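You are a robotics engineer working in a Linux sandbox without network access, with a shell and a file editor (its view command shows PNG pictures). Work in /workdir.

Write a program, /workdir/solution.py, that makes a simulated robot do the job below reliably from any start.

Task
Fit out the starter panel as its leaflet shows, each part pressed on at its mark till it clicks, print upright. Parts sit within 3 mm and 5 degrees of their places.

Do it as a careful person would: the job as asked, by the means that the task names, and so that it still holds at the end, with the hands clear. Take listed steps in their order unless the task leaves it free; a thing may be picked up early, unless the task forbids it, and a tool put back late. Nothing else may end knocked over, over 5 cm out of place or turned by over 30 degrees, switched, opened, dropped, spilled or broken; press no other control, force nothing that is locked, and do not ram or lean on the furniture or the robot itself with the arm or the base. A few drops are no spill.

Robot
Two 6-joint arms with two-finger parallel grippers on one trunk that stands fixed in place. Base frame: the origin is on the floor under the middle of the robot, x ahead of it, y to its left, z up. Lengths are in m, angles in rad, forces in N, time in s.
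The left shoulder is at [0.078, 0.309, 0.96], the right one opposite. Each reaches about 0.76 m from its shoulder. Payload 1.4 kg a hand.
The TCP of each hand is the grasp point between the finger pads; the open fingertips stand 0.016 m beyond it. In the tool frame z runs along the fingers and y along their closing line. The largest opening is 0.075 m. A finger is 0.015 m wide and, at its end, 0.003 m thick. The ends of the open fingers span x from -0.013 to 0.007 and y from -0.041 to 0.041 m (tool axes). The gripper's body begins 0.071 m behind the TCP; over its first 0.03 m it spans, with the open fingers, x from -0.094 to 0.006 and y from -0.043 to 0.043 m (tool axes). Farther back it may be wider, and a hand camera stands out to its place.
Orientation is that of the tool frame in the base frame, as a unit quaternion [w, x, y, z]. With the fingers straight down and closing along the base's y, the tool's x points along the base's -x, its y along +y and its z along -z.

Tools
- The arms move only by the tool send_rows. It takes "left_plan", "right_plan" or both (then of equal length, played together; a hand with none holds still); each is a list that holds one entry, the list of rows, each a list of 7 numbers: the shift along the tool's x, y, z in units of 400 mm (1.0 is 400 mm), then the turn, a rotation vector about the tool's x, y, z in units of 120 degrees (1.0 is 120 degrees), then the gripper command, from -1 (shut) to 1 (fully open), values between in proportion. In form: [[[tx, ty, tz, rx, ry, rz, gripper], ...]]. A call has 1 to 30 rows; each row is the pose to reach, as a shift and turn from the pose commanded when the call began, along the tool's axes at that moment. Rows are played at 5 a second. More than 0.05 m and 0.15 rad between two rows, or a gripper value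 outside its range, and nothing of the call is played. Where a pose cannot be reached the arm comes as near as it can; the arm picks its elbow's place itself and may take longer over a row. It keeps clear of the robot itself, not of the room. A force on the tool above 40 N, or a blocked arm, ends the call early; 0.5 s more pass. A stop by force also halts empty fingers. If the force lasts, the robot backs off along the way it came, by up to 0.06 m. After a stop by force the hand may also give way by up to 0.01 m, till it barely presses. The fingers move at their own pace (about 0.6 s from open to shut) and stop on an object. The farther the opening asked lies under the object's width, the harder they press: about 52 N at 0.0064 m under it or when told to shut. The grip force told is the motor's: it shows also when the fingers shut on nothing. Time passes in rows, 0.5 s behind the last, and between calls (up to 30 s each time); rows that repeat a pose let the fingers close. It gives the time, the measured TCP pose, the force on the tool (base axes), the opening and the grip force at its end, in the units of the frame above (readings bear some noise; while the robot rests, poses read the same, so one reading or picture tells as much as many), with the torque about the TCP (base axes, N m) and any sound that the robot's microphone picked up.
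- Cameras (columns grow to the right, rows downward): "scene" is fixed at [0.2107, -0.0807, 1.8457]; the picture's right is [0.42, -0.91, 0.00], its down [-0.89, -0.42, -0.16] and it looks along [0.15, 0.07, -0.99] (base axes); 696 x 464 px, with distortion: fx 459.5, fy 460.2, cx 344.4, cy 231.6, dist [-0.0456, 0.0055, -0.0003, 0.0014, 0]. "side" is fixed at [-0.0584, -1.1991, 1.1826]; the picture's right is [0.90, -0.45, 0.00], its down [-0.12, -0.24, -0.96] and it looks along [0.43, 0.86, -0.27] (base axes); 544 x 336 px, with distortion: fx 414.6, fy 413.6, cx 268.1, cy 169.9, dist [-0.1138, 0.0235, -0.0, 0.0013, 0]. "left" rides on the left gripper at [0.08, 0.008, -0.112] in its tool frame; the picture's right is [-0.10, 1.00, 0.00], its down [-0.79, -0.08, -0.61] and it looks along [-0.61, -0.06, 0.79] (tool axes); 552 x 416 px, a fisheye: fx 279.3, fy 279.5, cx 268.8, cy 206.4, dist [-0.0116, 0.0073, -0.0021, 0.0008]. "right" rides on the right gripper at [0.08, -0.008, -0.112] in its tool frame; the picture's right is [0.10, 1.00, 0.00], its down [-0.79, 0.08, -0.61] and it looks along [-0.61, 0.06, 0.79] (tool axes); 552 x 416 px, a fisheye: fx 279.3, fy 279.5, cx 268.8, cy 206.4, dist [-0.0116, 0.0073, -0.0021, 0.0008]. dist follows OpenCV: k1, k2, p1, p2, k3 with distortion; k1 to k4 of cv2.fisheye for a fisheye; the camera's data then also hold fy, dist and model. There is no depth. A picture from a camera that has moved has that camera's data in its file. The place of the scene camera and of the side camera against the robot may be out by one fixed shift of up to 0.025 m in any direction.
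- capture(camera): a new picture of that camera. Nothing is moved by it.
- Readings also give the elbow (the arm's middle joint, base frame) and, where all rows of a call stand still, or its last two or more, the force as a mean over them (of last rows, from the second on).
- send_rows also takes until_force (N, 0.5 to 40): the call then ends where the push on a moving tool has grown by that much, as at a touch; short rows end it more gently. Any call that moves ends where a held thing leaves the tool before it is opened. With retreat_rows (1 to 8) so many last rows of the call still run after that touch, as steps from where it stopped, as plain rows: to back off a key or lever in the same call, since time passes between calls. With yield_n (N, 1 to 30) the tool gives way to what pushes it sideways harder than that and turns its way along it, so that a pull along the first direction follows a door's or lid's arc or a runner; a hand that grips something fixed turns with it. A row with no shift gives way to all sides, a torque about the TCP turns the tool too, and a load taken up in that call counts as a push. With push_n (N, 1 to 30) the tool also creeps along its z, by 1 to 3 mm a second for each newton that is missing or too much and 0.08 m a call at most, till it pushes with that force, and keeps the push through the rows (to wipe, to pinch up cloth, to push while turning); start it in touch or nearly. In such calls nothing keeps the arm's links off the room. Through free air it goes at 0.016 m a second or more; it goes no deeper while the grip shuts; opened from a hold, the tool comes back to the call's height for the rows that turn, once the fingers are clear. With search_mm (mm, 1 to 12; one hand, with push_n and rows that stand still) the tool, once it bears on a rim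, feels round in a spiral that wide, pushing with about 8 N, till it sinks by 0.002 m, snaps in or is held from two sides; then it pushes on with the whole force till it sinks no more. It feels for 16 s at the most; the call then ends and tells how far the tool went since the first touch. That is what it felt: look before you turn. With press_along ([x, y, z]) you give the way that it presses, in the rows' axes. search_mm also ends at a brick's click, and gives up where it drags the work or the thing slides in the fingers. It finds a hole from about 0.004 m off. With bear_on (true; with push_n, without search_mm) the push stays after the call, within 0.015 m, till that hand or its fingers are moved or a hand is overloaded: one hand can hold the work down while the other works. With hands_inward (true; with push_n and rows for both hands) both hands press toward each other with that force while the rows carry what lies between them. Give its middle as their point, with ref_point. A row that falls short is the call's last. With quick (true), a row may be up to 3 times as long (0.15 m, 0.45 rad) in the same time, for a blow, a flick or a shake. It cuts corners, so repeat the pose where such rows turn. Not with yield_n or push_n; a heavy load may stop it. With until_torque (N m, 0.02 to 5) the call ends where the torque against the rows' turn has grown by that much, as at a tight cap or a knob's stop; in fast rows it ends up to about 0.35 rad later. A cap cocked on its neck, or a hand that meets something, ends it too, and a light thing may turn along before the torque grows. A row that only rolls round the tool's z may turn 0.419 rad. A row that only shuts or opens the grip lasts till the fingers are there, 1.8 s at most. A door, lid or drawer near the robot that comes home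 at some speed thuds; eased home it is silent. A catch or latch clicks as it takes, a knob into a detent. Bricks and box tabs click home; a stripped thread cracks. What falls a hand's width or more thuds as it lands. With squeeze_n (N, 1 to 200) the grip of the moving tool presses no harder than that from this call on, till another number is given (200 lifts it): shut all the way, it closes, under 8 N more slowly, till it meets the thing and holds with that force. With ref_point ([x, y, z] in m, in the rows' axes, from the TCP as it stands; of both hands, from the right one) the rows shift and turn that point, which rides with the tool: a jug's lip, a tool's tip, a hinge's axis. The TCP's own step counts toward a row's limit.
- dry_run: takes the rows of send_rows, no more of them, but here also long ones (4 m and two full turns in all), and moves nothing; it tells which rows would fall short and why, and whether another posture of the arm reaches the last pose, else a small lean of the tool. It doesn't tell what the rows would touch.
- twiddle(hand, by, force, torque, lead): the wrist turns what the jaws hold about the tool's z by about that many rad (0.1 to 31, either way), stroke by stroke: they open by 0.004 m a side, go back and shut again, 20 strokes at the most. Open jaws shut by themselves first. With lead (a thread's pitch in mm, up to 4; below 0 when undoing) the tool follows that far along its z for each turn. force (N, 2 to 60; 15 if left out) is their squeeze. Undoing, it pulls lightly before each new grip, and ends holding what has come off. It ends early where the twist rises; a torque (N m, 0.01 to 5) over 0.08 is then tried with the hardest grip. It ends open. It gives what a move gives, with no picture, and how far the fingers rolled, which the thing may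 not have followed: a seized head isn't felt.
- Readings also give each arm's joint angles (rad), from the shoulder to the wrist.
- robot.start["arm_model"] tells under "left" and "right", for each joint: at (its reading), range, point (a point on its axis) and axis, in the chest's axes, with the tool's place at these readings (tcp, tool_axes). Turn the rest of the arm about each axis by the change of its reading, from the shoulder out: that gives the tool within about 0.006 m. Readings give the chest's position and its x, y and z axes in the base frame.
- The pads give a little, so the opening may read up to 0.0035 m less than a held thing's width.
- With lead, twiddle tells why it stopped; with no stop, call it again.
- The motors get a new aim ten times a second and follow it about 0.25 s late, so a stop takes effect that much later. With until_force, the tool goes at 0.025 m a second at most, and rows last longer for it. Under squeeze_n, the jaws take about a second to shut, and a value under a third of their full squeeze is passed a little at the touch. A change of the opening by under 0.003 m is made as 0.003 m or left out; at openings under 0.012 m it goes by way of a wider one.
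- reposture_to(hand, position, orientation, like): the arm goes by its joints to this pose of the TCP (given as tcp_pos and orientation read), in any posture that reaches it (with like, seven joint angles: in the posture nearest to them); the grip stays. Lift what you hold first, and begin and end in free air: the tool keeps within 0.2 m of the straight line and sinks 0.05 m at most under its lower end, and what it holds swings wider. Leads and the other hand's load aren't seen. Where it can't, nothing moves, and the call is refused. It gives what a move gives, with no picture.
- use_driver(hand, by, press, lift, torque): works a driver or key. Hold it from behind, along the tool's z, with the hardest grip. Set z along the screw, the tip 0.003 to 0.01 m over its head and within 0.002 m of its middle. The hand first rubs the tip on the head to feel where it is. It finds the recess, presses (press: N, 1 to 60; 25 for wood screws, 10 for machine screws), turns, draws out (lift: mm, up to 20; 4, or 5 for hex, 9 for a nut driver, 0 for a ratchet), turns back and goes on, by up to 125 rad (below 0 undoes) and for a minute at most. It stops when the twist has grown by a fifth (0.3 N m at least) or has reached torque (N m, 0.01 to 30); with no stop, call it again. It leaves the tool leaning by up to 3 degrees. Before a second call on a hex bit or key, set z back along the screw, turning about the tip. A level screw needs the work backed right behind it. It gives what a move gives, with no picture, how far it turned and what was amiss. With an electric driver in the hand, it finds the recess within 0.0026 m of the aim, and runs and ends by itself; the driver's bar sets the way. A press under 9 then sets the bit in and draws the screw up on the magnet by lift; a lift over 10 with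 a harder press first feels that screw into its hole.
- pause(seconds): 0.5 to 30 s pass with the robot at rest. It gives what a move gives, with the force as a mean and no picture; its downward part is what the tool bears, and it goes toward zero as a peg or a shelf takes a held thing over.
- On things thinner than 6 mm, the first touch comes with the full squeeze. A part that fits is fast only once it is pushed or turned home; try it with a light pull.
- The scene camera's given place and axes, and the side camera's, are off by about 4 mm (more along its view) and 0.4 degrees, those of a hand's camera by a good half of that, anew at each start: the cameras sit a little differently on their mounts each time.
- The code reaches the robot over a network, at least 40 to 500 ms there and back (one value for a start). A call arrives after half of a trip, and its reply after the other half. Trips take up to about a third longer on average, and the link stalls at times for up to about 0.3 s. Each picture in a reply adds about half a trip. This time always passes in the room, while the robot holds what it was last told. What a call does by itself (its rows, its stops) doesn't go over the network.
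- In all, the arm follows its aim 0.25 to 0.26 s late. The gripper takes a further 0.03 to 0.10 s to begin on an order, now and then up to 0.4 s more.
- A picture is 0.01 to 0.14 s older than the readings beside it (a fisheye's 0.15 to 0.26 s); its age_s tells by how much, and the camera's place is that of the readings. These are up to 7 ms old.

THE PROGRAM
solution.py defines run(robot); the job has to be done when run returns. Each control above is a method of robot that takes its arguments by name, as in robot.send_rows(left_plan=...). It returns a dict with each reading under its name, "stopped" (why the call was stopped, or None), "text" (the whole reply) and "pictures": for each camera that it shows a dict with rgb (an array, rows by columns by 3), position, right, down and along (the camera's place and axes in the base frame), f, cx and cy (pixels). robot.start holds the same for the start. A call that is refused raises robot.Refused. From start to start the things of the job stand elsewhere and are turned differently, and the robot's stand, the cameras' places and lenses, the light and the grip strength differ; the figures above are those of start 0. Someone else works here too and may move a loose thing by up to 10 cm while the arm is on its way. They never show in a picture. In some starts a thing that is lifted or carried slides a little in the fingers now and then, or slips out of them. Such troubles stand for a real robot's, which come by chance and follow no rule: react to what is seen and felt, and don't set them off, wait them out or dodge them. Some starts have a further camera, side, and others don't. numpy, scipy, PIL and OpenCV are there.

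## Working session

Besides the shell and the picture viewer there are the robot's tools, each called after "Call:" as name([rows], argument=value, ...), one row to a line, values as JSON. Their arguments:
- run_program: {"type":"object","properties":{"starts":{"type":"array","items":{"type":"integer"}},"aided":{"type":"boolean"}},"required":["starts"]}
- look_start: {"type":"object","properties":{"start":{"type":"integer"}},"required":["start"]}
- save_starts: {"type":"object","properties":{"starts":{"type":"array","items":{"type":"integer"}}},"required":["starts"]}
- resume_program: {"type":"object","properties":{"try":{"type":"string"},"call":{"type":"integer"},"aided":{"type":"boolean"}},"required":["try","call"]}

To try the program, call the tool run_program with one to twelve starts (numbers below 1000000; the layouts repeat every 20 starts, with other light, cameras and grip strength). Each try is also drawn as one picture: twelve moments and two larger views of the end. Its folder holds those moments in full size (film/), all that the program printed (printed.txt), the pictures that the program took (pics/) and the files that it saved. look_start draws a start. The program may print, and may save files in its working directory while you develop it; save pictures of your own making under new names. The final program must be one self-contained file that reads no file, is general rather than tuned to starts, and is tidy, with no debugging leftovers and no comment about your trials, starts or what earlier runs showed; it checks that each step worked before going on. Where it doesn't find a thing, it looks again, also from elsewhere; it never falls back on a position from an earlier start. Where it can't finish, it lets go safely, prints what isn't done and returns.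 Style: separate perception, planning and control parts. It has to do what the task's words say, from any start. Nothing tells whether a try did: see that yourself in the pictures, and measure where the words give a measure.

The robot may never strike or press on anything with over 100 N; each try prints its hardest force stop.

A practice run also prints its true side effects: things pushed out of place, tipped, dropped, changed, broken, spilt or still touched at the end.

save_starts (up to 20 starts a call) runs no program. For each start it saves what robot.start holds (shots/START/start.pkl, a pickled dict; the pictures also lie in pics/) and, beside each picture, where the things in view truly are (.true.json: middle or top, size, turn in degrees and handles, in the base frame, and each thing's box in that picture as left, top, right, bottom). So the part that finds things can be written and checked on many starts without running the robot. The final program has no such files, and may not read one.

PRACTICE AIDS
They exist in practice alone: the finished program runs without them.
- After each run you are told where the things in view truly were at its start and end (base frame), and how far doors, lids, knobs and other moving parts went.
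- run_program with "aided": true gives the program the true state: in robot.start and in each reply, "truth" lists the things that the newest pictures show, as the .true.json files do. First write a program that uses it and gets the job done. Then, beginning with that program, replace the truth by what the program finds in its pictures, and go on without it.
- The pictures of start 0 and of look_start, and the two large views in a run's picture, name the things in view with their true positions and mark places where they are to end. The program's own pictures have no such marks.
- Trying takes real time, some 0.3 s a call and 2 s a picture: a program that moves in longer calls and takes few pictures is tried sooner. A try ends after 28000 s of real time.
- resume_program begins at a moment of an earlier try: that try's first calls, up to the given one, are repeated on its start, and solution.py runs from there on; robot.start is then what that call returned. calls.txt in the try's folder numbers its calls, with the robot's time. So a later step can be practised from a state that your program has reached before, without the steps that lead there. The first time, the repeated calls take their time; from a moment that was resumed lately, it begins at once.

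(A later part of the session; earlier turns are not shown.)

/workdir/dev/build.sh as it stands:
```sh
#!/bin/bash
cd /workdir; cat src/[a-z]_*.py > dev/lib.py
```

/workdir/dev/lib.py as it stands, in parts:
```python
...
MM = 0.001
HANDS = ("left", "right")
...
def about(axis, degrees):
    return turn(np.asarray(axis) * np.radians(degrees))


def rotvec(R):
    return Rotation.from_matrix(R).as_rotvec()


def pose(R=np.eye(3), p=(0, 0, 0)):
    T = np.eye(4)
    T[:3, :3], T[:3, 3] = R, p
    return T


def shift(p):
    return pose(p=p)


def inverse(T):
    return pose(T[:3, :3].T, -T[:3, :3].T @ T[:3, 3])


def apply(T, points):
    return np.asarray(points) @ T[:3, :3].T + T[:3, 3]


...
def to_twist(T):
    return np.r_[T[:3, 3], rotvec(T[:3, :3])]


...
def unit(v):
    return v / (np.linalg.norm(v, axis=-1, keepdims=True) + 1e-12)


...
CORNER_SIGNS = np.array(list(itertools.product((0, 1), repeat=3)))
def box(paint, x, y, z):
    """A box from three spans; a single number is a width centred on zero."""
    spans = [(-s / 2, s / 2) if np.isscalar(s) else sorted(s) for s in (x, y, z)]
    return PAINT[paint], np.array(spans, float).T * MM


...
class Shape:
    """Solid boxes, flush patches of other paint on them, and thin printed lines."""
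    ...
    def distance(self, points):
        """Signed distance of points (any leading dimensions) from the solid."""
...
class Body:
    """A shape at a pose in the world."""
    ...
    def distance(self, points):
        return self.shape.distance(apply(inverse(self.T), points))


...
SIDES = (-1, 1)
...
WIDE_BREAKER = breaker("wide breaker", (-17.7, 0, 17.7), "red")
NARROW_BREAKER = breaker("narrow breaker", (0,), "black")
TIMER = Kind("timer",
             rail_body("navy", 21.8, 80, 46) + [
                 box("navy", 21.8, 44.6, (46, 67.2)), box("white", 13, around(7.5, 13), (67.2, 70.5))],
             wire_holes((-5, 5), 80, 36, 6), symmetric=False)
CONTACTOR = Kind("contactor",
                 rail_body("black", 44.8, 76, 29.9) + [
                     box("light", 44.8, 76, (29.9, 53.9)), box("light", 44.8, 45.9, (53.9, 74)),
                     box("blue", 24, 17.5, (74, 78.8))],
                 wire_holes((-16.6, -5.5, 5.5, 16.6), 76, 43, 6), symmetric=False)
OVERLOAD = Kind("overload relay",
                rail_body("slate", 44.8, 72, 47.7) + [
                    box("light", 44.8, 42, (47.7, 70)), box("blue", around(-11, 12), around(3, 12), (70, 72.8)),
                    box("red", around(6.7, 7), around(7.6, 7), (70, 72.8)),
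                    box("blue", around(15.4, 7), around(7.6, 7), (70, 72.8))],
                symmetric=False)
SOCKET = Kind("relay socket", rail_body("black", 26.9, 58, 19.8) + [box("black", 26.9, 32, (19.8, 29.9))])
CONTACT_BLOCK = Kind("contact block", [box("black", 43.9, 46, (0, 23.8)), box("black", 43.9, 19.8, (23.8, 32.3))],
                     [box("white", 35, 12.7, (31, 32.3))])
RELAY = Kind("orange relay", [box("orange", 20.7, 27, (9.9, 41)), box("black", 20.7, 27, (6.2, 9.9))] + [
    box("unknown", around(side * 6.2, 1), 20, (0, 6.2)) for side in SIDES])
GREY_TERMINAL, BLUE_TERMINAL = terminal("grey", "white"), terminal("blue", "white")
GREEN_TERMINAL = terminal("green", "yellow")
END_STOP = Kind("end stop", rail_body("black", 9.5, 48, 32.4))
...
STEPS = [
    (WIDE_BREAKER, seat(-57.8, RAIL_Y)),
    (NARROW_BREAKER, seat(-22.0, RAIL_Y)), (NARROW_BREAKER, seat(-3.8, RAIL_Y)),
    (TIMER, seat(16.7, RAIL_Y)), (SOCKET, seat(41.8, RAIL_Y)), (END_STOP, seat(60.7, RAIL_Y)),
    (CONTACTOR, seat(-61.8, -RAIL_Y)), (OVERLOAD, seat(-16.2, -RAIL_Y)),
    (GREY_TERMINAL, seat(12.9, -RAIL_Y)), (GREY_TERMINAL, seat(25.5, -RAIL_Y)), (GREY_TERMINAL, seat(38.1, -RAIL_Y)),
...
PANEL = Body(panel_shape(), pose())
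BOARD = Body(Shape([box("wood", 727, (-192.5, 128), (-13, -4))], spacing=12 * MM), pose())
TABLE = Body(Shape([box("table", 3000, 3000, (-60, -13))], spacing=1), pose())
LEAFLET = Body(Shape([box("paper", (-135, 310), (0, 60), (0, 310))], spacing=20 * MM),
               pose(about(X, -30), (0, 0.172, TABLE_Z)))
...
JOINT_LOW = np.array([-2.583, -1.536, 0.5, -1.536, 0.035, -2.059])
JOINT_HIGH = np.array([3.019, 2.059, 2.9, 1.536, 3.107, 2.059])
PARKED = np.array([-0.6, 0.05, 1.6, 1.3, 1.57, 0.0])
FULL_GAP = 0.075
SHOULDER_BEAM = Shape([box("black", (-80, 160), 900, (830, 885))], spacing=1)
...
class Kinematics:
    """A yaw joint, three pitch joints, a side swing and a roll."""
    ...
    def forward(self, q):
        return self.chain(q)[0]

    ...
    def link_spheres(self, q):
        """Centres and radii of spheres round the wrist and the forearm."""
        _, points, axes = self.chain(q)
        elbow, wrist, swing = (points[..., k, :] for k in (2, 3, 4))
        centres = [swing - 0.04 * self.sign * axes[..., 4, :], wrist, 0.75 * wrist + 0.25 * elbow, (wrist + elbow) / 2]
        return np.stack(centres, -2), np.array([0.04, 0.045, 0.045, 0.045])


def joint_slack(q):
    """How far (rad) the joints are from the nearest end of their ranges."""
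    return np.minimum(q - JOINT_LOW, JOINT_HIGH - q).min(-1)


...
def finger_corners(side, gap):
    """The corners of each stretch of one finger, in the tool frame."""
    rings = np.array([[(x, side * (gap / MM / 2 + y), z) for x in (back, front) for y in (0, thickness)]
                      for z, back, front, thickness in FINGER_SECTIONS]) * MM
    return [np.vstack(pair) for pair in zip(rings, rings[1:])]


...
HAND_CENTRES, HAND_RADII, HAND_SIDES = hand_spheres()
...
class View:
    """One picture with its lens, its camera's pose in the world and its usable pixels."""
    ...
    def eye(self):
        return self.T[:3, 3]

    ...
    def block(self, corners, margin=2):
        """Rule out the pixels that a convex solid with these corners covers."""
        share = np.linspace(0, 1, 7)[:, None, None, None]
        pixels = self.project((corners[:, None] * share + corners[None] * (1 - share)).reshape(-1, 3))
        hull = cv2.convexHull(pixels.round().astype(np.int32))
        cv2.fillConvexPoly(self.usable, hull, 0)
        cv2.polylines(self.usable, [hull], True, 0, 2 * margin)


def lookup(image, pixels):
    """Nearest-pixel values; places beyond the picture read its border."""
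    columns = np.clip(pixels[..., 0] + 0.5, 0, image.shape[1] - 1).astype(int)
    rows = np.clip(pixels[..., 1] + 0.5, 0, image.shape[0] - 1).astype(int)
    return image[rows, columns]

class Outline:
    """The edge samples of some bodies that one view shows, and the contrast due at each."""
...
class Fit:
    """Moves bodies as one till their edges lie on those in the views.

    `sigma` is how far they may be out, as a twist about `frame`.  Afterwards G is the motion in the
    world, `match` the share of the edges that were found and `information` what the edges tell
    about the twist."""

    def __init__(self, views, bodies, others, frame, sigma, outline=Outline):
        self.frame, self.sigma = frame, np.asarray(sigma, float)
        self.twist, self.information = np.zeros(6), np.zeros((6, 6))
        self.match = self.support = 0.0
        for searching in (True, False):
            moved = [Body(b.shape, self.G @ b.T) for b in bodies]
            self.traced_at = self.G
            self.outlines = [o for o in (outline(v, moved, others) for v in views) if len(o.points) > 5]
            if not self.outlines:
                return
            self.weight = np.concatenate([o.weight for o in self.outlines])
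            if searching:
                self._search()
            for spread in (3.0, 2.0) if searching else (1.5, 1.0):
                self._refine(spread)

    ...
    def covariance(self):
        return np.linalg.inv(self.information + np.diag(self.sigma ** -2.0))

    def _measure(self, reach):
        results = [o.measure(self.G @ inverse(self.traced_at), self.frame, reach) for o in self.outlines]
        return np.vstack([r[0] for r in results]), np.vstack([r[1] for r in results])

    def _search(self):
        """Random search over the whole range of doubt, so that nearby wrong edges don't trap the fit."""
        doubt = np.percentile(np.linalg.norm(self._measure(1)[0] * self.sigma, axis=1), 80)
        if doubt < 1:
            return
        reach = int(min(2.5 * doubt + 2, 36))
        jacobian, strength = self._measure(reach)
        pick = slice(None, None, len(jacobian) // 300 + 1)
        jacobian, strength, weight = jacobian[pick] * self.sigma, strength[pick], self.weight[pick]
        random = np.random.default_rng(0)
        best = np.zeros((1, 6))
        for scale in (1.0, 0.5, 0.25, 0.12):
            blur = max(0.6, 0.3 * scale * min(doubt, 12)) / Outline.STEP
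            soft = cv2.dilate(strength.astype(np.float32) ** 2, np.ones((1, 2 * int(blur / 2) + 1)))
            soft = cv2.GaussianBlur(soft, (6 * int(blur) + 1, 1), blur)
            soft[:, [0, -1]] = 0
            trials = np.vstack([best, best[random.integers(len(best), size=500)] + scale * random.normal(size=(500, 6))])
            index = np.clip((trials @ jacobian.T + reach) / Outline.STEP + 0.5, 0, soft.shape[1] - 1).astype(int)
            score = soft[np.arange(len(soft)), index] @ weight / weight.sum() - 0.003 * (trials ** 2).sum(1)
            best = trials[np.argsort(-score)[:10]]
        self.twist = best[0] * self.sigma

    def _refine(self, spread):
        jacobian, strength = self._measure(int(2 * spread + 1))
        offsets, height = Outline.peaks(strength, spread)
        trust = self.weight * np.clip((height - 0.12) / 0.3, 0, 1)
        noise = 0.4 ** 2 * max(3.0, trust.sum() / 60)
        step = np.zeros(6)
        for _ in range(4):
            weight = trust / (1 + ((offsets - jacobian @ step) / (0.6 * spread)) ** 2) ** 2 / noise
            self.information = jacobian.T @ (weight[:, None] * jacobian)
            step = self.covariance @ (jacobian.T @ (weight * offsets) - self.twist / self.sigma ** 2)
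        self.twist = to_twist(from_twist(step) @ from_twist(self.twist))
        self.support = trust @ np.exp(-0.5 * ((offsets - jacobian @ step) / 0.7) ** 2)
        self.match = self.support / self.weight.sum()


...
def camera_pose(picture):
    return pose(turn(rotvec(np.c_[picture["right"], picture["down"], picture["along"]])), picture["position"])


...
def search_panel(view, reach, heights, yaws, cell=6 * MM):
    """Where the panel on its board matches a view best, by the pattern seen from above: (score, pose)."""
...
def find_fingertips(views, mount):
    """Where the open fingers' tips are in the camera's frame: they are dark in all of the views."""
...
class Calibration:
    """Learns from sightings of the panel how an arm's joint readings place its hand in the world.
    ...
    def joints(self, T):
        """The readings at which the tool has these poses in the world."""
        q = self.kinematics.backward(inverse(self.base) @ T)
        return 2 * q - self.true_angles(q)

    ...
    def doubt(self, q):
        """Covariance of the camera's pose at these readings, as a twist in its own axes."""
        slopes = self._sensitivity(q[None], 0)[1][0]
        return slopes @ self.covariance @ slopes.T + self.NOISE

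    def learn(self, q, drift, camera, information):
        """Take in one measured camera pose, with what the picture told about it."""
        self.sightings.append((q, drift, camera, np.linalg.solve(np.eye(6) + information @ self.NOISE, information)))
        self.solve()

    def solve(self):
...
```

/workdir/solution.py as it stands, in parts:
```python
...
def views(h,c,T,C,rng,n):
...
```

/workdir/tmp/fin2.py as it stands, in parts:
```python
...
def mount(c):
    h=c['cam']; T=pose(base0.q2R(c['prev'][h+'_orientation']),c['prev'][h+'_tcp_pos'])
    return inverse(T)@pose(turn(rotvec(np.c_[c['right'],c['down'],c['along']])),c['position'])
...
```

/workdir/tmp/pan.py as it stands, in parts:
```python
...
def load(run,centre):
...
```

View /workdir/tmp/a.png

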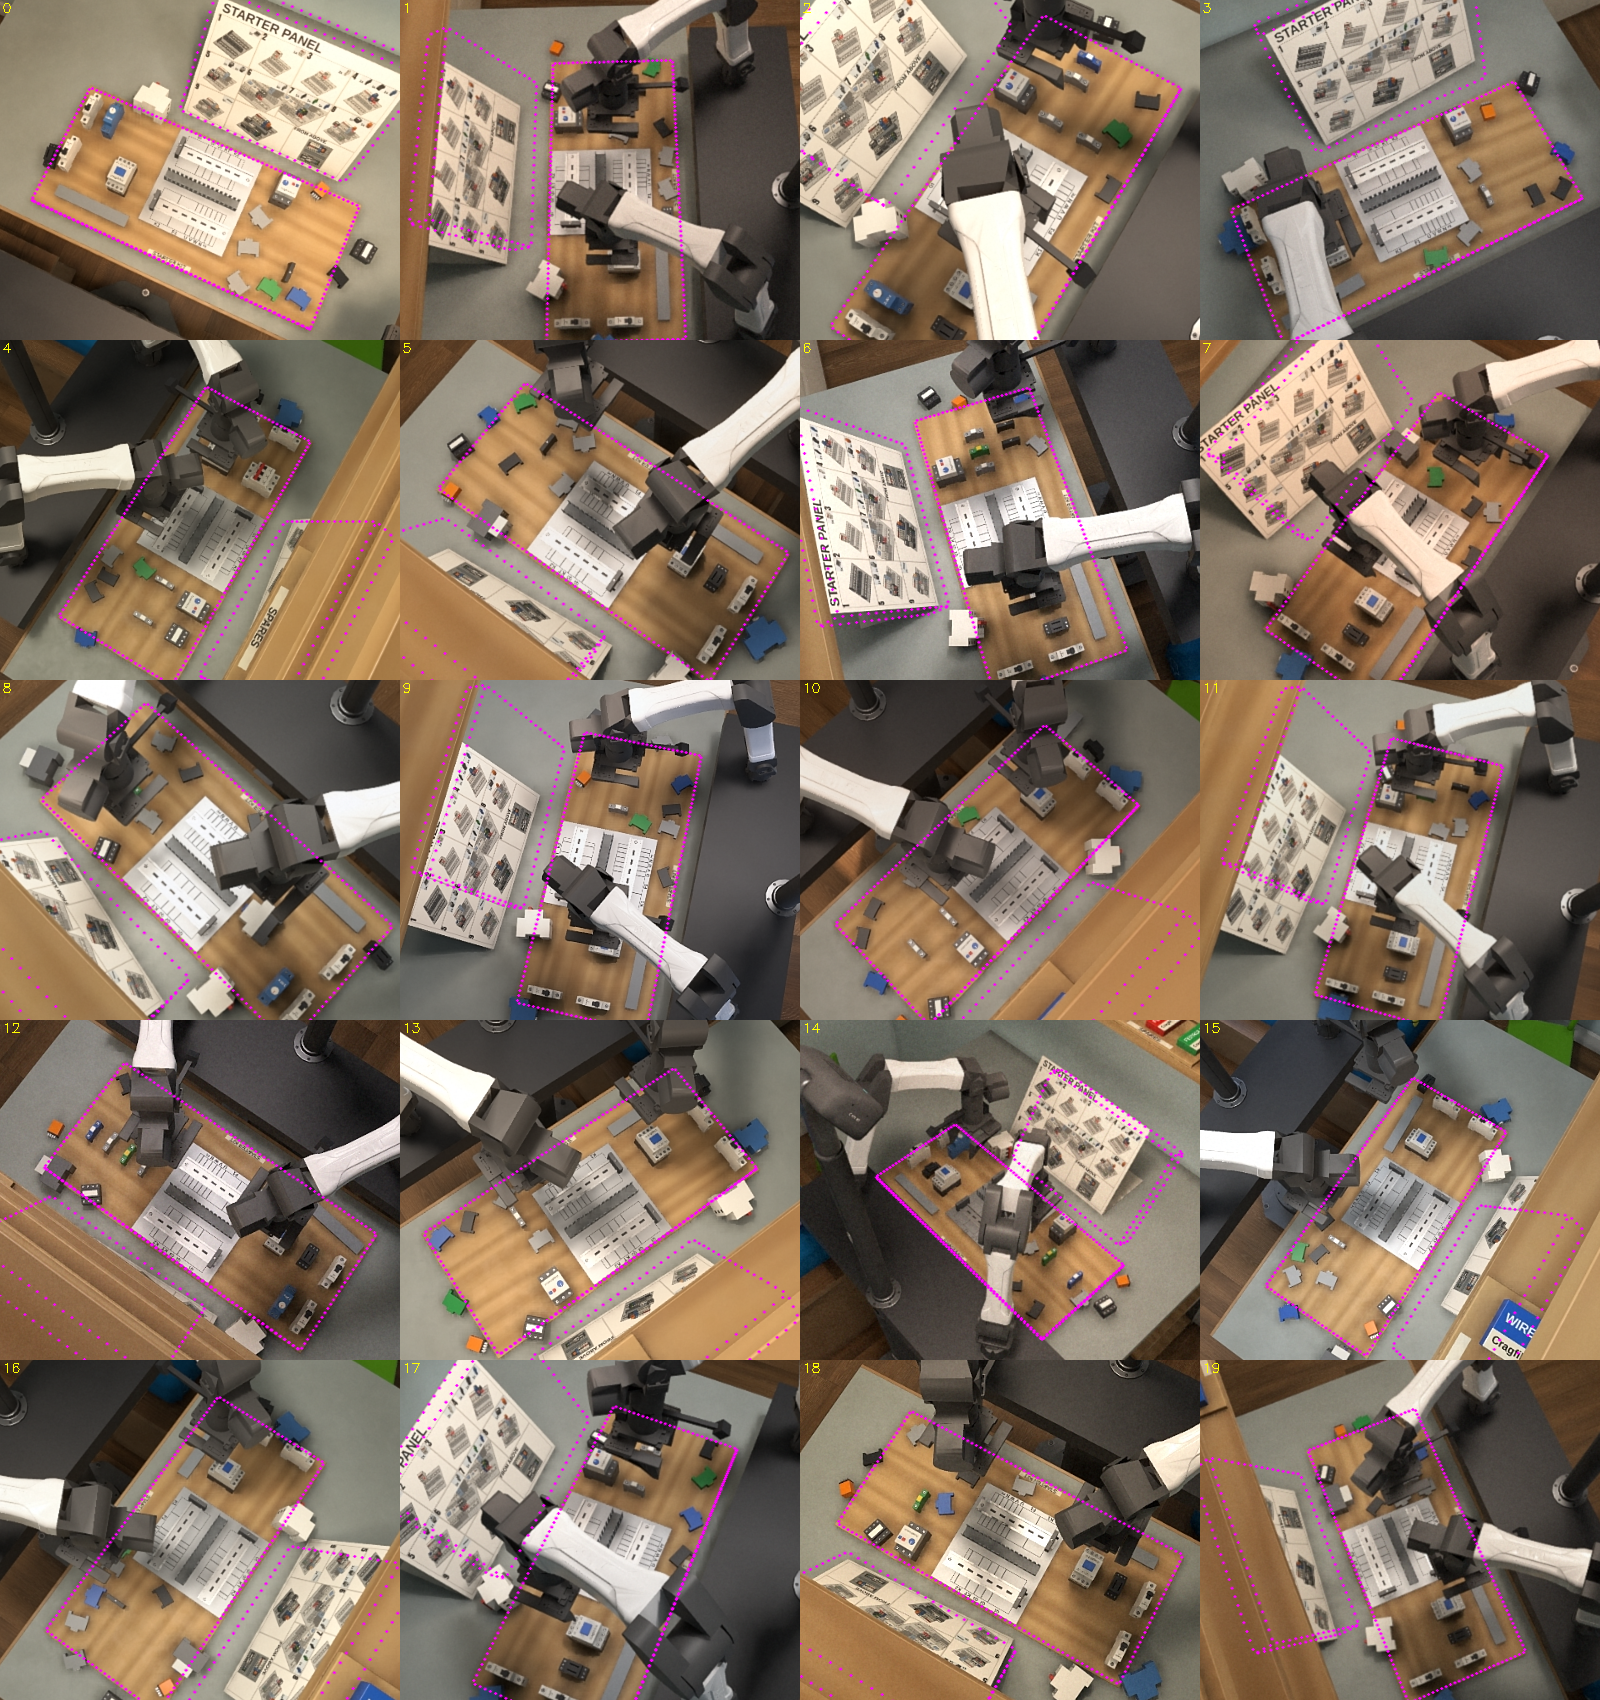

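```bash
cd /workdir && python - <<'E'
s=open('src/e_vision.py').read()
s=s.replace('''    `sigma` is how far they may be out, as a twist about `frame`.  Afterwards G is the motion in the
    world, `match` the share of the edges that were found and `information` what the edges tell
    about the twist."""

    def __init__(self, views, bodies, others, frame, sigma, outline=Outline):
        self.frame, self.sigma = frame, np.asarray(sigma, float)''','''    `doubt` is how far they may be out, as the deviations or the covariance of a twist about `frame`.
    Afterwards G is the motion in the world, `match` the share of the edges that were found and
    `information` what the edges tell about the twist."""

    def __init__(self, views, bodies, others, frame, doubt):
        self.frame = frame
        self.root = np.diag(doubt) if np.ndim(doubt) == 1 else np.linalg.cholesky(doubt)
        self.prior = np.linalg.inv(self.root @ self.root.T)''')
s=s.replace("(outline(v, moved","(Outline(v, moved")
s=s.replace("self.information + np.diag(self.sigma ** -2.0)","self.information + self.prior")
s=s.replace("self._measure(1)[0] * self.sigma","self._measure(1)[0] @ self.root")
s=s.replace("jacobian[pick] * self.sigma","jacobian[pick] @ self.root")
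s=s.replace("best[0] * self.sigma","self.root @ best[0]")
s=s.replace("self.twist / self.sigma ** 2","self.prior @ self.twist")
s=s.replace('''        cv2.polylines(self.usable, [hull], True, 0, 2 * margin)
''','''        cv2.polylines(self.usable, [hull], True, 0, 2 * margin)

    def block_hand(self, tool, gap):
        for side in SIDES:
            for corners in finger_corners(side, gap):
                self.block(apply(tool, corners))
        self.block(apply(tool, np.where(CORNER_SIGNS, (7, 65, -62), (-94, -65, -140)) * MM))
''')
open('src/e_vision.py','w').write(s)
E
cat > src/h_planning.py <<'E'


# =============================================================================
# Planning: room for the hand, ways through the air, viewpoints and grasps
# =============================================================================

PAD = np.array([0.5, 0, 10]) * MM
PAD_POINTS = np.array([(x, 0, z) for z in (15, 12, 9, 6, 3, 0) for x in np.linspace(max(z - 19, -10), 5, 4)]) * MM
HAND_MARGINS = HAND_RADII + 0.04 * np.maximum(np.linalg.norm(HAND_CENTRES - PAD, axis=1) - 0.01, 0)


def carry(T, points):
    """Points of a frame as the world sees them, for a batch of that frame's poses."""
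    return points @ np.swapaxes(T[..., :3, :3], -1, -2) + T[..., None, :3, 3]


def hand_centres(tools, gaps):
    return carry(tools, HAND_CENTRES + np.multiply.outer(gaps, HAND_SIDES[:, None] * Y / 2))


def room(centres, radii, bodies, enough=0.03):
    """For each set of spheres, the least distance to the bodies, counted up to `enough`."""
    least = np.full(centres.shape[:-1], enough)
    radii = np.broadcast_to(radii, least.shape)
    x, y, z = (np.ascontiguousarray(v) for v in np.moveaxis(centres, -1, 0))
    reach = radii + enough
    for body in bodies:
        corners = body.corners
        low, high = corners.min(0), corners.max(0)
        middle, half = (low + high) / 2, (high - low) / 2
        near = (z - high[2] < reach) & (np.abs(x - middle[0]) - half[0] < reach) & (np.abs(y - middle[1]) - half[1] < reach)
        if near.any():
            least[near] = np.minimum(least[near], body.distance(centres[near]) - radii[near])
    return least.min(-1)


class Space:
    """What one arm has to keep clear of."""

    def __init__(self, calibration, obstacles):
        self.calibration, self.obstacles = calibration, obstacles

    def spheres(self, q, gaps):
        """The arm's spheres in the world, their radii, and their room from the robot's own body."""
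        kinematics = self.calibration.kinematics
        links, radii = kinematics.link_spheres(q)
        radii = np.r_[HAND_MARGINS, radii]
        nominal = kinematics.forward(q)
        centres = np.concatenate([hand_centres(nominal, gaps), links], 1)
        own = room(centres, radii, [Body(SHOULDER_BEAM, pose())], 0.05) - 8 * MM
        return carry(self.calibration.tool(q) @ np.linalg.inv(nominal), centres), radii, own

    def clearance(self, q, gap, load=None):
        """Room round the arm, and round a load (a body in the tool frame), for a batch of readings."""
        centres, radii, own = self.spheres(q, gap)
        if load is not None:
            points = apply(load.T, load.shape.edge_points[::3])
            centres = np.concatenate([centres, carry(self.calibration.tool(q), points)], 1)
            radii = np.r_[radii, np.zeros(len(points))]
        return np.minimum(own, room(centres, radii, self.obstacles + [BOARD, TABLE], 0.04))

    def raised(self, q, height):
        """Readings that have the hand higher and drawn in a little, turned as little as may be."""
        weights = np.array([1, 1, 1, 0.1, 0.1, 0.1])[:, None]
        for _ in range(3):
            jacobian = self.calibration.kinematics.jacobian(q, PAD) * weights
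            stiff = 1e-3 + 3e-4 / np.maximum(np.minimum(q - JOINT_LOW, JOINT_HIGH - q), 0.01) ** 2
            step = np.linalg.solve(jacobian.T @ jacobian + np.diag(stiff), jacobian[2] * height / 3)
            q = np.clip(q + step, JOINT_LOW + 0.05, JOINT_HIGH - 0.05)
        return q

    def route(self, start, goal, gap, load=None):
        """Waypoints of a short way with room to spare, or None."""
        def tips(q):
            return carry(self.calibration.kinematics.forward(q), np.array([PAD, (0.08, 0, -0.11), (-0.09, 0, -0.06)]))

        def shortfall(points):
            q = np.vstack([np.linspace(a, b, int(np.abs(b - a).max() / 0.04) + 2) for a, b in zip(points, points[1:])])
            away = np.linalg.norm(tips(q)[:, None] - tips(ends), axis=-1).max(-1)
            wanted = np.minimum((at_ends - 2 * MM + 0.15 * away).min(1), 0.028)
            clearance = self.clearance(q, gap, load)
            return (wanted - clearance).max(), clearance.min()

        ends = np.array([start, goal])
        at_ends = self.clearance(ends, gap, load)
        ups, downs = ([self.raised(q, height) for height in (0.03, 0.07, 0.12, 0.2)] for q in ends)
        ways = [[]] + [[q] for q in ups + downs] + [[a, b] for a in ups for b in downs]
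        random = np.random.default_rng(0)
        detours = []
        for _ in range(60):
            a, b = ups[random.integers(3)], downs[random.integers(3)]
            middle = self.raised(a + random.random(6) * (b - a) + random.normal(0, 0.3, 6), 0.05)
            detours += [[a, middle, b], [middle]]
        best = (np.inf, None)
        for group in (ways, detours):
            for way in sorted(group, key=lambda way: np.abs(np.diff([start, *way, goal], axis=0)).max(1).sum()):
                lack, least = shortfall([start, *way, goal])
                if lack <= 0:
                    return [*way, goal]
                if lack < best[0] and least > min(at_ends.min(), 0.012) - 4 * MM:
                    best = (lack, [*way, goal])
        return best[1]

    def viewpoints(self, point, distance, gap=FULL_GAP):
        """Readings from which the camera sees a point clear of the fingers, and the lines of sight."""
        sight = unit(np.array([-0.22, 0, 1]))
        T = np.tile(np.eye(4), (len(VIEW_TURNS), 1, 1))
        T[:, :3, :3] = VIEW_TURNS
        T[:, :3, 3] = point - VIEW_TURNS @ (distance * sight + self.calibration.mount[:3, 3])
        q = self.calibration.joints(T)
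        keep = np.flatnonzero(joint_slack(q) > 0.08)
        if len(keep):
            keep = keep[self.clearance(q[keep], gap) > 0.025]
        return q[keep], VIEW_TURNS[keep] @ sight


VIEW_TURNS = np.array([about(Z, heading) @ about(X, 180 - lean) @ about(Z, roll)
                       for lean in (0, 15, 30, 45) for heading in range(0, 360, 30 if lean else 360)
                       for roll in range(0, 360, 30)])


class Grasps:
    """All the ways to pinch one kind of part: tool poses in its frame, widths, and how poor each hold is."""

    def __init__(self, shape):
        lo, hi = shape.lo[:shape.solids], shape.hi[:shape.solids]
        volumes = (hi - lo).prod(1)
        balance = volumes @ (lo + hi) / 2 / volumes.sum()
        found = []
        for axis in range(3):
            plane = [k for k in range(3) if k != axis]
            closing = np.eye(3)[axis]
            first = np.roll(np.eye(3), axis - 1, 0)
            turns = [about(closing, angle) @ first @ about(Z, flip) for angle in np.arange(0, 360, 7.5) for flip in (0, 180)]
            for place in self._pad_places(lo, hi, axis):
                T = np.array([pose(R, place - R @ PAD) for R in turns])
                pads = carry(T, PAD_POINTS)[:, :, None, plane]
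                covered = ((pads > lo[:, plane]) & (pads < hi[:, plane])).all(3)
                upper = np.where(covered, hi[:, axis], -1).max(2)
                lower = np.where(covered, lo[:, axis], 1).min(2)
                top, bottom = upper.max(1, keepdims=True), lower.min(1, keepdims=True)
                contact = ((upper > top - MM) & (lower < bottom + MM)).mean(1)
                T[:, axis, 3] = (top + bottom)[:, 0] / 2
                width = (top - bottom)[:, 0]
                clear = room(hand_centres(T, width + 16 * MM), HAND_MARGINS, [Body(shape, pose())], 8 * MM)
                cost = 1.5 * (1 - contact) + 15 * np.linalg.norm((place - balance)[plane]) + np.exp(-clear / (2 * MM))
                keep = (contact > 0.3) & (clear > 0.9 * MM) & (width < FULL_GAP - 12 * MM)
                found.append((T[keep], width[keep], cost[keep]))
        self.T, self.width, self.cost = (np.concatenate(column) for column in zip(*found))

    @staticmethod
    def _pad_places(lo, hi, axis):
        """Spots on the faces across an axis: in their middle, and as near to each side as a fingertip gets
        when the part lies on that side."""
        places = []
        for low, high in zip(lo, hi):
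            choices = [[0] if k == axis else [(low[k] + high[k]) / 2, low[k] + 9.5 * MM, high[k] - 9.5 * MM]
                       for k in range(3)]
            for place in map(np.array, itertools.product(*choices)):
                if all(np.abs(place - other).max() > 3 * MM for other in places):
                    places.append(place)
        return places
E
cat > src/k_arm.py <<'E'


# =============================================================================
# Control: one arm, steered by its joints
# =============================================================================

class Setback(Exception):
    """A step went wrong in a way that a fresh look and another attempt may mend."""


class Arm:
    """Sends rows that make the joints follow given angles, and makes up for their friction."""

    STIFFNESS = np.array([80.0, 80, 80, 10, 10, 10])

    def __init__(self, robot, hand):
        self.robot, self.hand = robot, hand
        self.kinematics = Kinematics(hand)
        self.calibration = None
        self.lag = np.outer(SIDES, (0.008, 0.024, 0.014, 0.013, 0.012, 0.011))
        self.q, self.drift = np.zeros(6), np.zeros(6)
        self.read(robot.start)
        self.aim, self.opening = self.q.copy(), min(self.gap, FULL_GAP)
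        self.aim_known = False

    def read(self, reply):
        q = np.delete(reply[self.hand + "_joint angles"], 2)
        w, *xyz = reply[self.hand + "_orientation"]
        told = pose(Rotation.from_quat([*xyz, w]).as_matrix(), reply[self.hand + "_tcp_pos"])
        self.drift = np.clip(self.drift + (q - self.q) / 0.005, -1, 1)
        self.reply, self.q, self.told = reply, q, told
        self.gap = reply[self.hand + "_finger_gap"]

    @property
    def tool(self):
        return self.calibration.tool(self.q, self.drift)

    @property
    def force(self):
        return self.calibration.base[:3, :3] @ self.reply[self.hand + "_wrist_force"]

    def resume(self):
        """Command the pose that the arm has, so that rows count from a known pose again."""
        T = self.kinematics.forward(self.q)
        x, y, z, w = Rotation.from_matrix(T[:3, :3]).as_quat().tolist()
        aim = self.q
        self.read(self.robot.reposture_to(hand=self.hand, position=T[:3, 3].tolist(), orientation=[w, x, y, z],
                                          like=np.insert(self.q, 2, 0).tolist()))
        self.aim, self.aim_known = aim, True

    def send(self, aims, pace=1.0, **options):
        """Lead the joints' aims through these angles, at that share of the top speed."""
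        steps, last = [], self.aim
        for aim in aims:
            poses = self.kinematics.forward(np.linspace(last, aim, 9))
            moves = np.linalg.inv(poses[:-1]) @ poses[1:]
            size = max(np.linalg.norm(moves[:, :3, 3], axis=1).max() / 0.046,
                       np.linalg.norm(rotvec(moves[:, :3, :3]), axis=1).max() / 0.135)
            steps += list(np.linspace(last, aim, int(8 * size / pace) + 2)[1:])
            last = aim
        for first in range(0, len(steps), 20):
            chunk = steps[first:first + 20]
            moves = inverse(self.kinematics.forward(self.aim)) @ self.kinematics.forward(chunk)
            rows = np.c_[moves[:, :3, 3] / 0.4, rotvec(moves[:, :3, :3]) / np.radians(120),
                         np.full(len(chunk), np.clip(2 * self.opening / FULL_GAP - 1, -1, 1))]
            reply = self.robot.send_rows(**{self.hand + "_plan": [rows.tolist()]}, **options)
            self.read(reply)
            self.aim = chunk[-1]
            if reply["stopped"] or any("out of reach" in key for key in reply):
                self.aim, self.aim_known = self.q, False
                return False
        return True

    def lead(self, direction):
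        """How far ahead of a joint its aim has to be for it to move that way (0: to rest easy)."""
        return self.lag.mean(0) + direction * np.ptp(self.lag, axis=0) / 2

    def follow(self, waypoints, pace=1.0, rest=1):
        """Move through free air along these readings."""
        aims, last = [], self.q
        for q in waypoints:
            travel = q - last
            lead = self.lead(np.clip(travel / 0.004, -1, 1))
            aims += [last + lead + travel * min(0.03 / (np.abs(travel).max() + 1e-9), 0.3), q + lead]
            last = q
        if not self.send(aims + aims[-1:] * rest, pace):
            raise Setback("the " + self.hand + " arm was stopped: " + str(self.reply["stopped"]))
        for joint in np.flatnonzero(np.abs(travel) > 0.015):
            side = int(travel[joint] > 0)
            self.lag[side, joint] += 0.2 * np.clip(last[joint] - self.q[joint], -0.01, 0.01)

    def grip(self, opening, rows=3):
        self.opening = opening
        self.send([self.aim] * rows)
E
cat > dev/x0.py <<'E'

# ---- dev
import pickle,time,sys
np.set_printoptions(suppress=True,linewidth=200,precision=1)
LOG=[]; OUT=open('out.txt','w')
def say(*a): print(*a,file=OUT,flush=True)
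class Rec:
    def __init__(s,r): s.r=r; s.start=r.start; s.Refused=r.Refused; s.tag=''; s.last=r.start; s.truth=r.start.get('truth')
    def __getattr__(s,n):
        def f(**k):
            rep=getattr(s.r,n)(**k)
            if n=='capture': LOG.append(dict(kind='cap',tag=s.tag,cam=k['camera'],rep=rep,prev=s.last))
            else:
                s.last=rep; LOG.append(dict(kind=n,tag=s.tag,rep=rep))
                odd={x:rep[x] for x in rep if x not in s.start and x not in('truth',) and 'mean' not in x}
                if odd or rep.get('stopped'): say('   !!',len(LOG),n,odd,rep.get('stopped'))
            if rep.get('truth'): s.truth=rep['truth']
            return rep
        return f
def save(): pickle.dump(LOG,open('log.pkl','wb'))
E
cat > dev/x1.py <<'E'
NAMES={'wide breaker':WIDE_BREAKER,'narrow breaker':NARROW_BREAKER,'blue timer':TIMER,'relay socket':SOCKET,'end stop':END_STOP,'rail contactor':CONTACTOR,'overload relay':OVERLOAD,'grey terminal':GREY_TERMINAL,'blue terminal':BLUE_TERMINAL,'green terminal':GREEN_TERMINAL,'orange relay':RELAY,'black contact block':CONTACT_BLOCK}
class Lab:
    def __init__(s,robot):
        s.r=robot; s.arms={h:Arm(robot,h) for h in HANDS}; s.held=None; s.seated=[]
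        v=View(robot.start['pictures']['scene'],camera_pose(robot.start['pictures']['scene']))
        W=pose(about(Z,-90),(.45,0,.74)); v.T=inverse(W)@v.T
        for a in((.25,np.arange(-.1,.11,.05),range(-30,31,5),.012),(.03,np.arange(-.04,.041,.01),range(-3,4,1))):
            P=search_panel(v,*a)[1]; v.T=inverse(P)@v.T; W=W@P
        s.W=W; s.T0=robot.start['truth']
        for h,a in s.arms.items():
            a.calibration=Calibration(a.kinematics,inverse(W),inverse(a.told)@camera_pose(robot.start['pictures'][h])); q=a.q; a.resume(); say('resume',(a.q-q)*1000)
        s.settruth(pose(about(Z,-90),(W[0,3]+.005,W[1,3],.733)))
        for a in s.arms.values(): a.follow([PARKED])
    def settruth(s,W):
        s.parts=[]; s.Wt=W
        for t in s.T0:
            k=NAMES[t['name']]
            if t['tilt']<8: b=Body(k.shape,inverse(W)@pose(about(Z,t['yaw']),t['centre'])@shift(-k.shape.middle)); b.up=True
            else:
                d=max(t['size'])*1100; b=Body(Shape([box('unknown',d,d,np.array(t['foot_top_z'])*1000)],spacing=.02),inverse(W)@shift([*t['centre'][:2],0])); b.up=False
            b.kind=k; b.name=t['name']; s.parts.append(b)
    def space(s,a,skip=None): return Space(a.calibration,[PANEL,LEAFLET]+[p for p in s.parts if p is not skip and p is not s.held])
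    def go(s,a,q,rest=2):
        for o in s.arms.values():
            if o is not a and abs(o.q-PARKED).max()>.1: o.follow(s.space(o).route(o.q,PARKED,o.gap))
        way=s.space(a).route(a.q,q,a.gap,Body(s.held.shape,s.grip) if s.held else None)
        if way is None: raise Setback('no way')
        a.follow(way,rest=rest)
    def look(s,a,wide=False):
        c=a.calibration; T0=a.tool@c.mount; v=View(s.r.capture(camera=a.hand)['pictures'][a.hand],T0); v.block_hand(a.tool,a.gap)
        others=[TABLE]+[p for p in s.parts if p is not s.held]+([Body(s.held.shape,a.tool@s.grip)] if s.held else [])
        if wide:
            sc,P=search_panel(v,.06,np.arange(-.04,.041,.01),range(-6,7,2)); v.T=inverse(P)@v.T
            f=Fit([v],[PANEL,BOARD],others,pose(),[.003,.003,.006,.04,.04,.02]); v.T=inverse(f.G)@v.T
            f=Fit([v],[PANEL,BOARD],others,pose(),[.001,.001,.003,.02,.02,.01]); v.T=inverse(f.G)@v.T
        f=Fit([v],[PANEL,BOARD],others,v.T,[.002]*3+[.005]*3 if wide else 4*c.doubt(a.q)); v.T=inverse(f.G)@v.T
        v.err=to_twist(c.mount@inverse(T0)@v.T@inverse(c.mount))*1000; v.match=f.match
        if f.match>.3: c.learn(a.q,a.drift,v.T,f.information)
        v.tool=v.T@inverse(c.mount); LOG[-1]['T']=v.T; LOG[-1]['tool']=v.tool
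        if s.r.tag=='cal': say(' look',len(LOG),a.hand,'match %.2f'%f.match,'pred err',v.err,'post',to_twist(inverse(a.tool)@v.tool)*1000)
        return v
    def calibrate(s,a):
        s.r.tag='cal'; side=1 if a.hand=='right' else -1; done=[]; views=[]
        for i,(x,y,d) in enumerate([(0,0,.36),(.03,0,.32),(.05,-.03,.29),(.05,-.03,.26),(.05,-.03,.26),(.1,0,.28),(.2,.08,.3),(.2,-.1,.3),(.36,-.1,.3),(.36,.1,.3)]):
            q,l=s.space(a).viewpoints(np.array([side*x,y,0]),d)
            sc=-l[:,2]*4+(np.min([np.linalg.norm((q-o)*[1,1,1,1,1,.6],axis=1) for o in done],0) if 0<i<6 else -abs(q[:,5])*.3)
            q=q[sc.argmax()]; done.append(q); s.go(a,q); say('qerr',(a.q-q)*1000); views.append(s.look(a,i<4))
        a.calibration.fingertips=find_fingertips(views,a.calibration.mount); a.calibration.solve(); say(a.calibration.values.reshape(5,6)*1000,a.lag*1000,'panel',to_twist(inverse(a.calibration.base))*1000)
E
cat > dev/x2.py <<'E'
def run(robot):
    r=Rec(robot)
    try:
        L=Lab(r)
        for a in L.arms.values(): L.calibrate(a)
        a=L.arms['right']; c=a.calibration; a.grip(0,5); r.tag='push'
        tip=np.array([0,0,.016])
        for R in (about(X,180),about(Z,-60)@about(Y,25)@about(X,180),about(Y,30)@about(X,180)):
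            T=pose(R,np.array([.09,-.108,0])-R@tip)
            q=c.joints(T); say('q',q*1000,joint_slack(q))
            if joint_slack(q)<.1: continue
            L.go(a,c.joints(shift(.05*Z)@T)); a.follow([c.joints(shift(.005*Z)@T)],.3,2); say('tip',(apply(a.tool,tip)-apply(T,tip))*1000,a.force)
            J=a.kinematics.jacobian(q,tip); tau=-J[2]
            for F in (0,3,6,9,12,16,20,25,20,10,0):
                ok=a.send([q+tau*F/a.STIFFNESS]*3,.3)
                w=np.r_[a.reply['right_wrist_force'],a.reply['right_wrist_torque']]
                say(F,'tip',(apply(a.tool,tip)-apply(T,tip))*1000,'dq',(a.q-q)*1000,'aim-q',(a.aim-a.q)*1000,'F',a.force,'tau',-a.kinematics.jacobian(a.q,np.zeros(3)).T@w*10)
                if F in(0,12,25): v=L.look(a); say('   seen',(apply(v.tool,tip)-apply(T,tip))*1000,v.err,round(v.match,2)); c.sightings.pop(); c.solve()
                if not ok: break
            a.follow([c.joints(shift(.06*Z)@T)],.5,2)
            if not a.aim_known: a.resume()
        say(a.reply['text'])
    finally: save()
E
cat > dev/mk.sh <<'E'
#!/bin/bash
cd /workdir; bash dev/build.sh; (echo "import os; os.environ['OPENBLAS_NUM_THREADS']='1'"; cat dev/lib.py; for f in "$@"; do cat dev/$f.py; done) > solution.py; python -m py_compile solution.py
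E
bash dev/mk.sh x0 x1 x2; export OPENBLAS_NUM_THREADS=1; python - <<'E'
import sys,time; sys.path[:0]=['/workdir/dev']
t=time.time()
from lib import *
print(time.time()-t)
for k in dict(STEPS):
    t=time.time(); g=Grasps(k.shape); print(k.name,len(g.T),np.bincount(abs(g.T[:,:3,1]).argmax(1)),np.unique((g.width*1000).round()),round(time.time()-t,2))
E
```

```text
0.5721578598022461
wide breaker 2084 [1634  294  156] [-2000.    45.    46.    53.    61.] 0.28
narrow breaker 1959 [1645  246   68] [-2000.    18.    45.    46.    61.] 0.18
timer 1695 [1493  150   52] [-2000.    22.    45.    46.    61.] 0.13
relay socket 4436 [2346 1418  672] [20. 23. 27. 32. 58.] 0.23
end stop 3146 [1628 1258  260] [-2000.    10.    26.    48.] 0.14
contactor 1372 [1188  184] [-2000.    45.    46.] 0.18
overload relay 2937 [2071  866] [-2000.    42.    45.] 0.34
grey terminal 3840 [1860 1768  212] [-2000.    12.    36.    50.] 0.2
blue terminal 3840 [1860 1768  212] [-2000.    12.    36.    50.] 0.18
green terminal 3840 [1860 1768  212] [-2000.    12.    36.    50.] 0.19
contact block 1800 [550 726 524] [20. 32. 44. 46.] 0.07
orange relay 2792 [1536 1144  112] [-2000.    13.    21.    27.    35.] 0.11
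duct cover 2060 [904 600 556] [-2000.     2.    29.] 0.15
```

Call:
run_program(starts=[4], aided=true)

```text
start 4: the program crashed; ended at 135 s after 74 calls; force stops 0; side effects: none; picture: runs/007_start4/film.png
truly, at the start (base frame, m): wide breaker middle [0.458, 0.19, 0.766], turned -90.0 degrees; narrow breaker middle [0.458, 0.325, 0.766], turned -90.0 degrees; narrow breaker middle [0.338, 0.325, 0.766], turned -90.0 degrees; blue timer middle [0.436, 0.4, 0.736], turned 90.0 degrees; relay socket middle [0.323, 0.408, 0.733], turned -83.0 degrees; end stop middle [0.253, -0.22, 0.734], turned -81.0 degrees; rail contactor middle [0.338, 0.185, 0.768], turned -90.0 degrees; overload relay middle [0.473, -0.18, 0.765], turned -90.0 degrees; grey terminal middle [0.383, -0.165, 0.75], turned -90.0 degrees; grey terminal middle [0.383, -0.265, 0.75], turned -90.0 degrees; grey terminal middle [0.231, -0.172, 0.735], turned 147.0 degrees; blue terminal middle [0.286, -0.375, 0.734], turned -90.0 degrees; green terminal middle [0.319, -0.159, 0.735], turned -66.0 degrees; end stop middle [0.243, -0.269, 0.734], turned -117.0 degrees; orange relay middle [0.485, -0.407, 0.73], turned -62.0 degrees; black contact block middle [0.473, -0.258, 0.745], turned -90.0 degrees
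truly, at the end (base frame, m): wide breaker middle [0.458, 0.19, 0.766], turned -90.0 degrees; narrow breaker middle [0.458, 0.325, 0.766], turned -90.0 degrees; narrow breaker middle [0.338, 0.325, 0.766], turned -90.0 degrees; blue timer middle [0.436, 0.4, 0.736], turned 90.0 degrees; relay socket middle [0.323, 0.408, 0.733], turned -83.0 degrees; end stop middle [0.253, -0.22, 0.734], turned -81.0 degrees; rail contactor middle [0.338, 0.185, 0.768], turned -90.0 degrees; overload relay middle [0.473, -0.18, 0.765], turned -90.0 degrees; grey terminal middle [0.383, -0.165, 0.75], turned -90.0 degrees; grey terminal middle [0.383, -0.265, 0.75], turned -90.0 degrees; grey terminal middle [0.231, -0.172, 0.735], turned 149.0 degrees; blue terminal middle [0.286, -0.375, 0.733], turned -90.0 degrees; green terminal middle [0.319, -0.159, 0.735], turned -67.0 degrees; end stop middle [0.243, -0.269, 0.734], turned -117.0 degrees; orange relay middle [0.485, -0.407, 0.73], turned -62.0 degrees; black contact block middle [0.473, -0.258, 0.745], turned -90.0 degrees
Traceback (most recent call last):
  File "solution.py", line 1136, in run
    L.go(a,c.joints(shift(.05*Z)@T)); a.follow([c.joints(shift(.005*Z)@T)],.3,2); say('tip',(apply(a.tool,tip)-apply(T,tip))*1000,a.force)
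                                      ~~~~~~~~^^^^^^^^^^^^^^^^^^^^^^^^^^^^^^^^^^
  File "solution.py", line 1049, in follow
    raise Setback("the " + self.hand + " arm was stopped: " + str(self.reply["stopped"]))
<run_path>.Setback: the right arm was stopped: None
```

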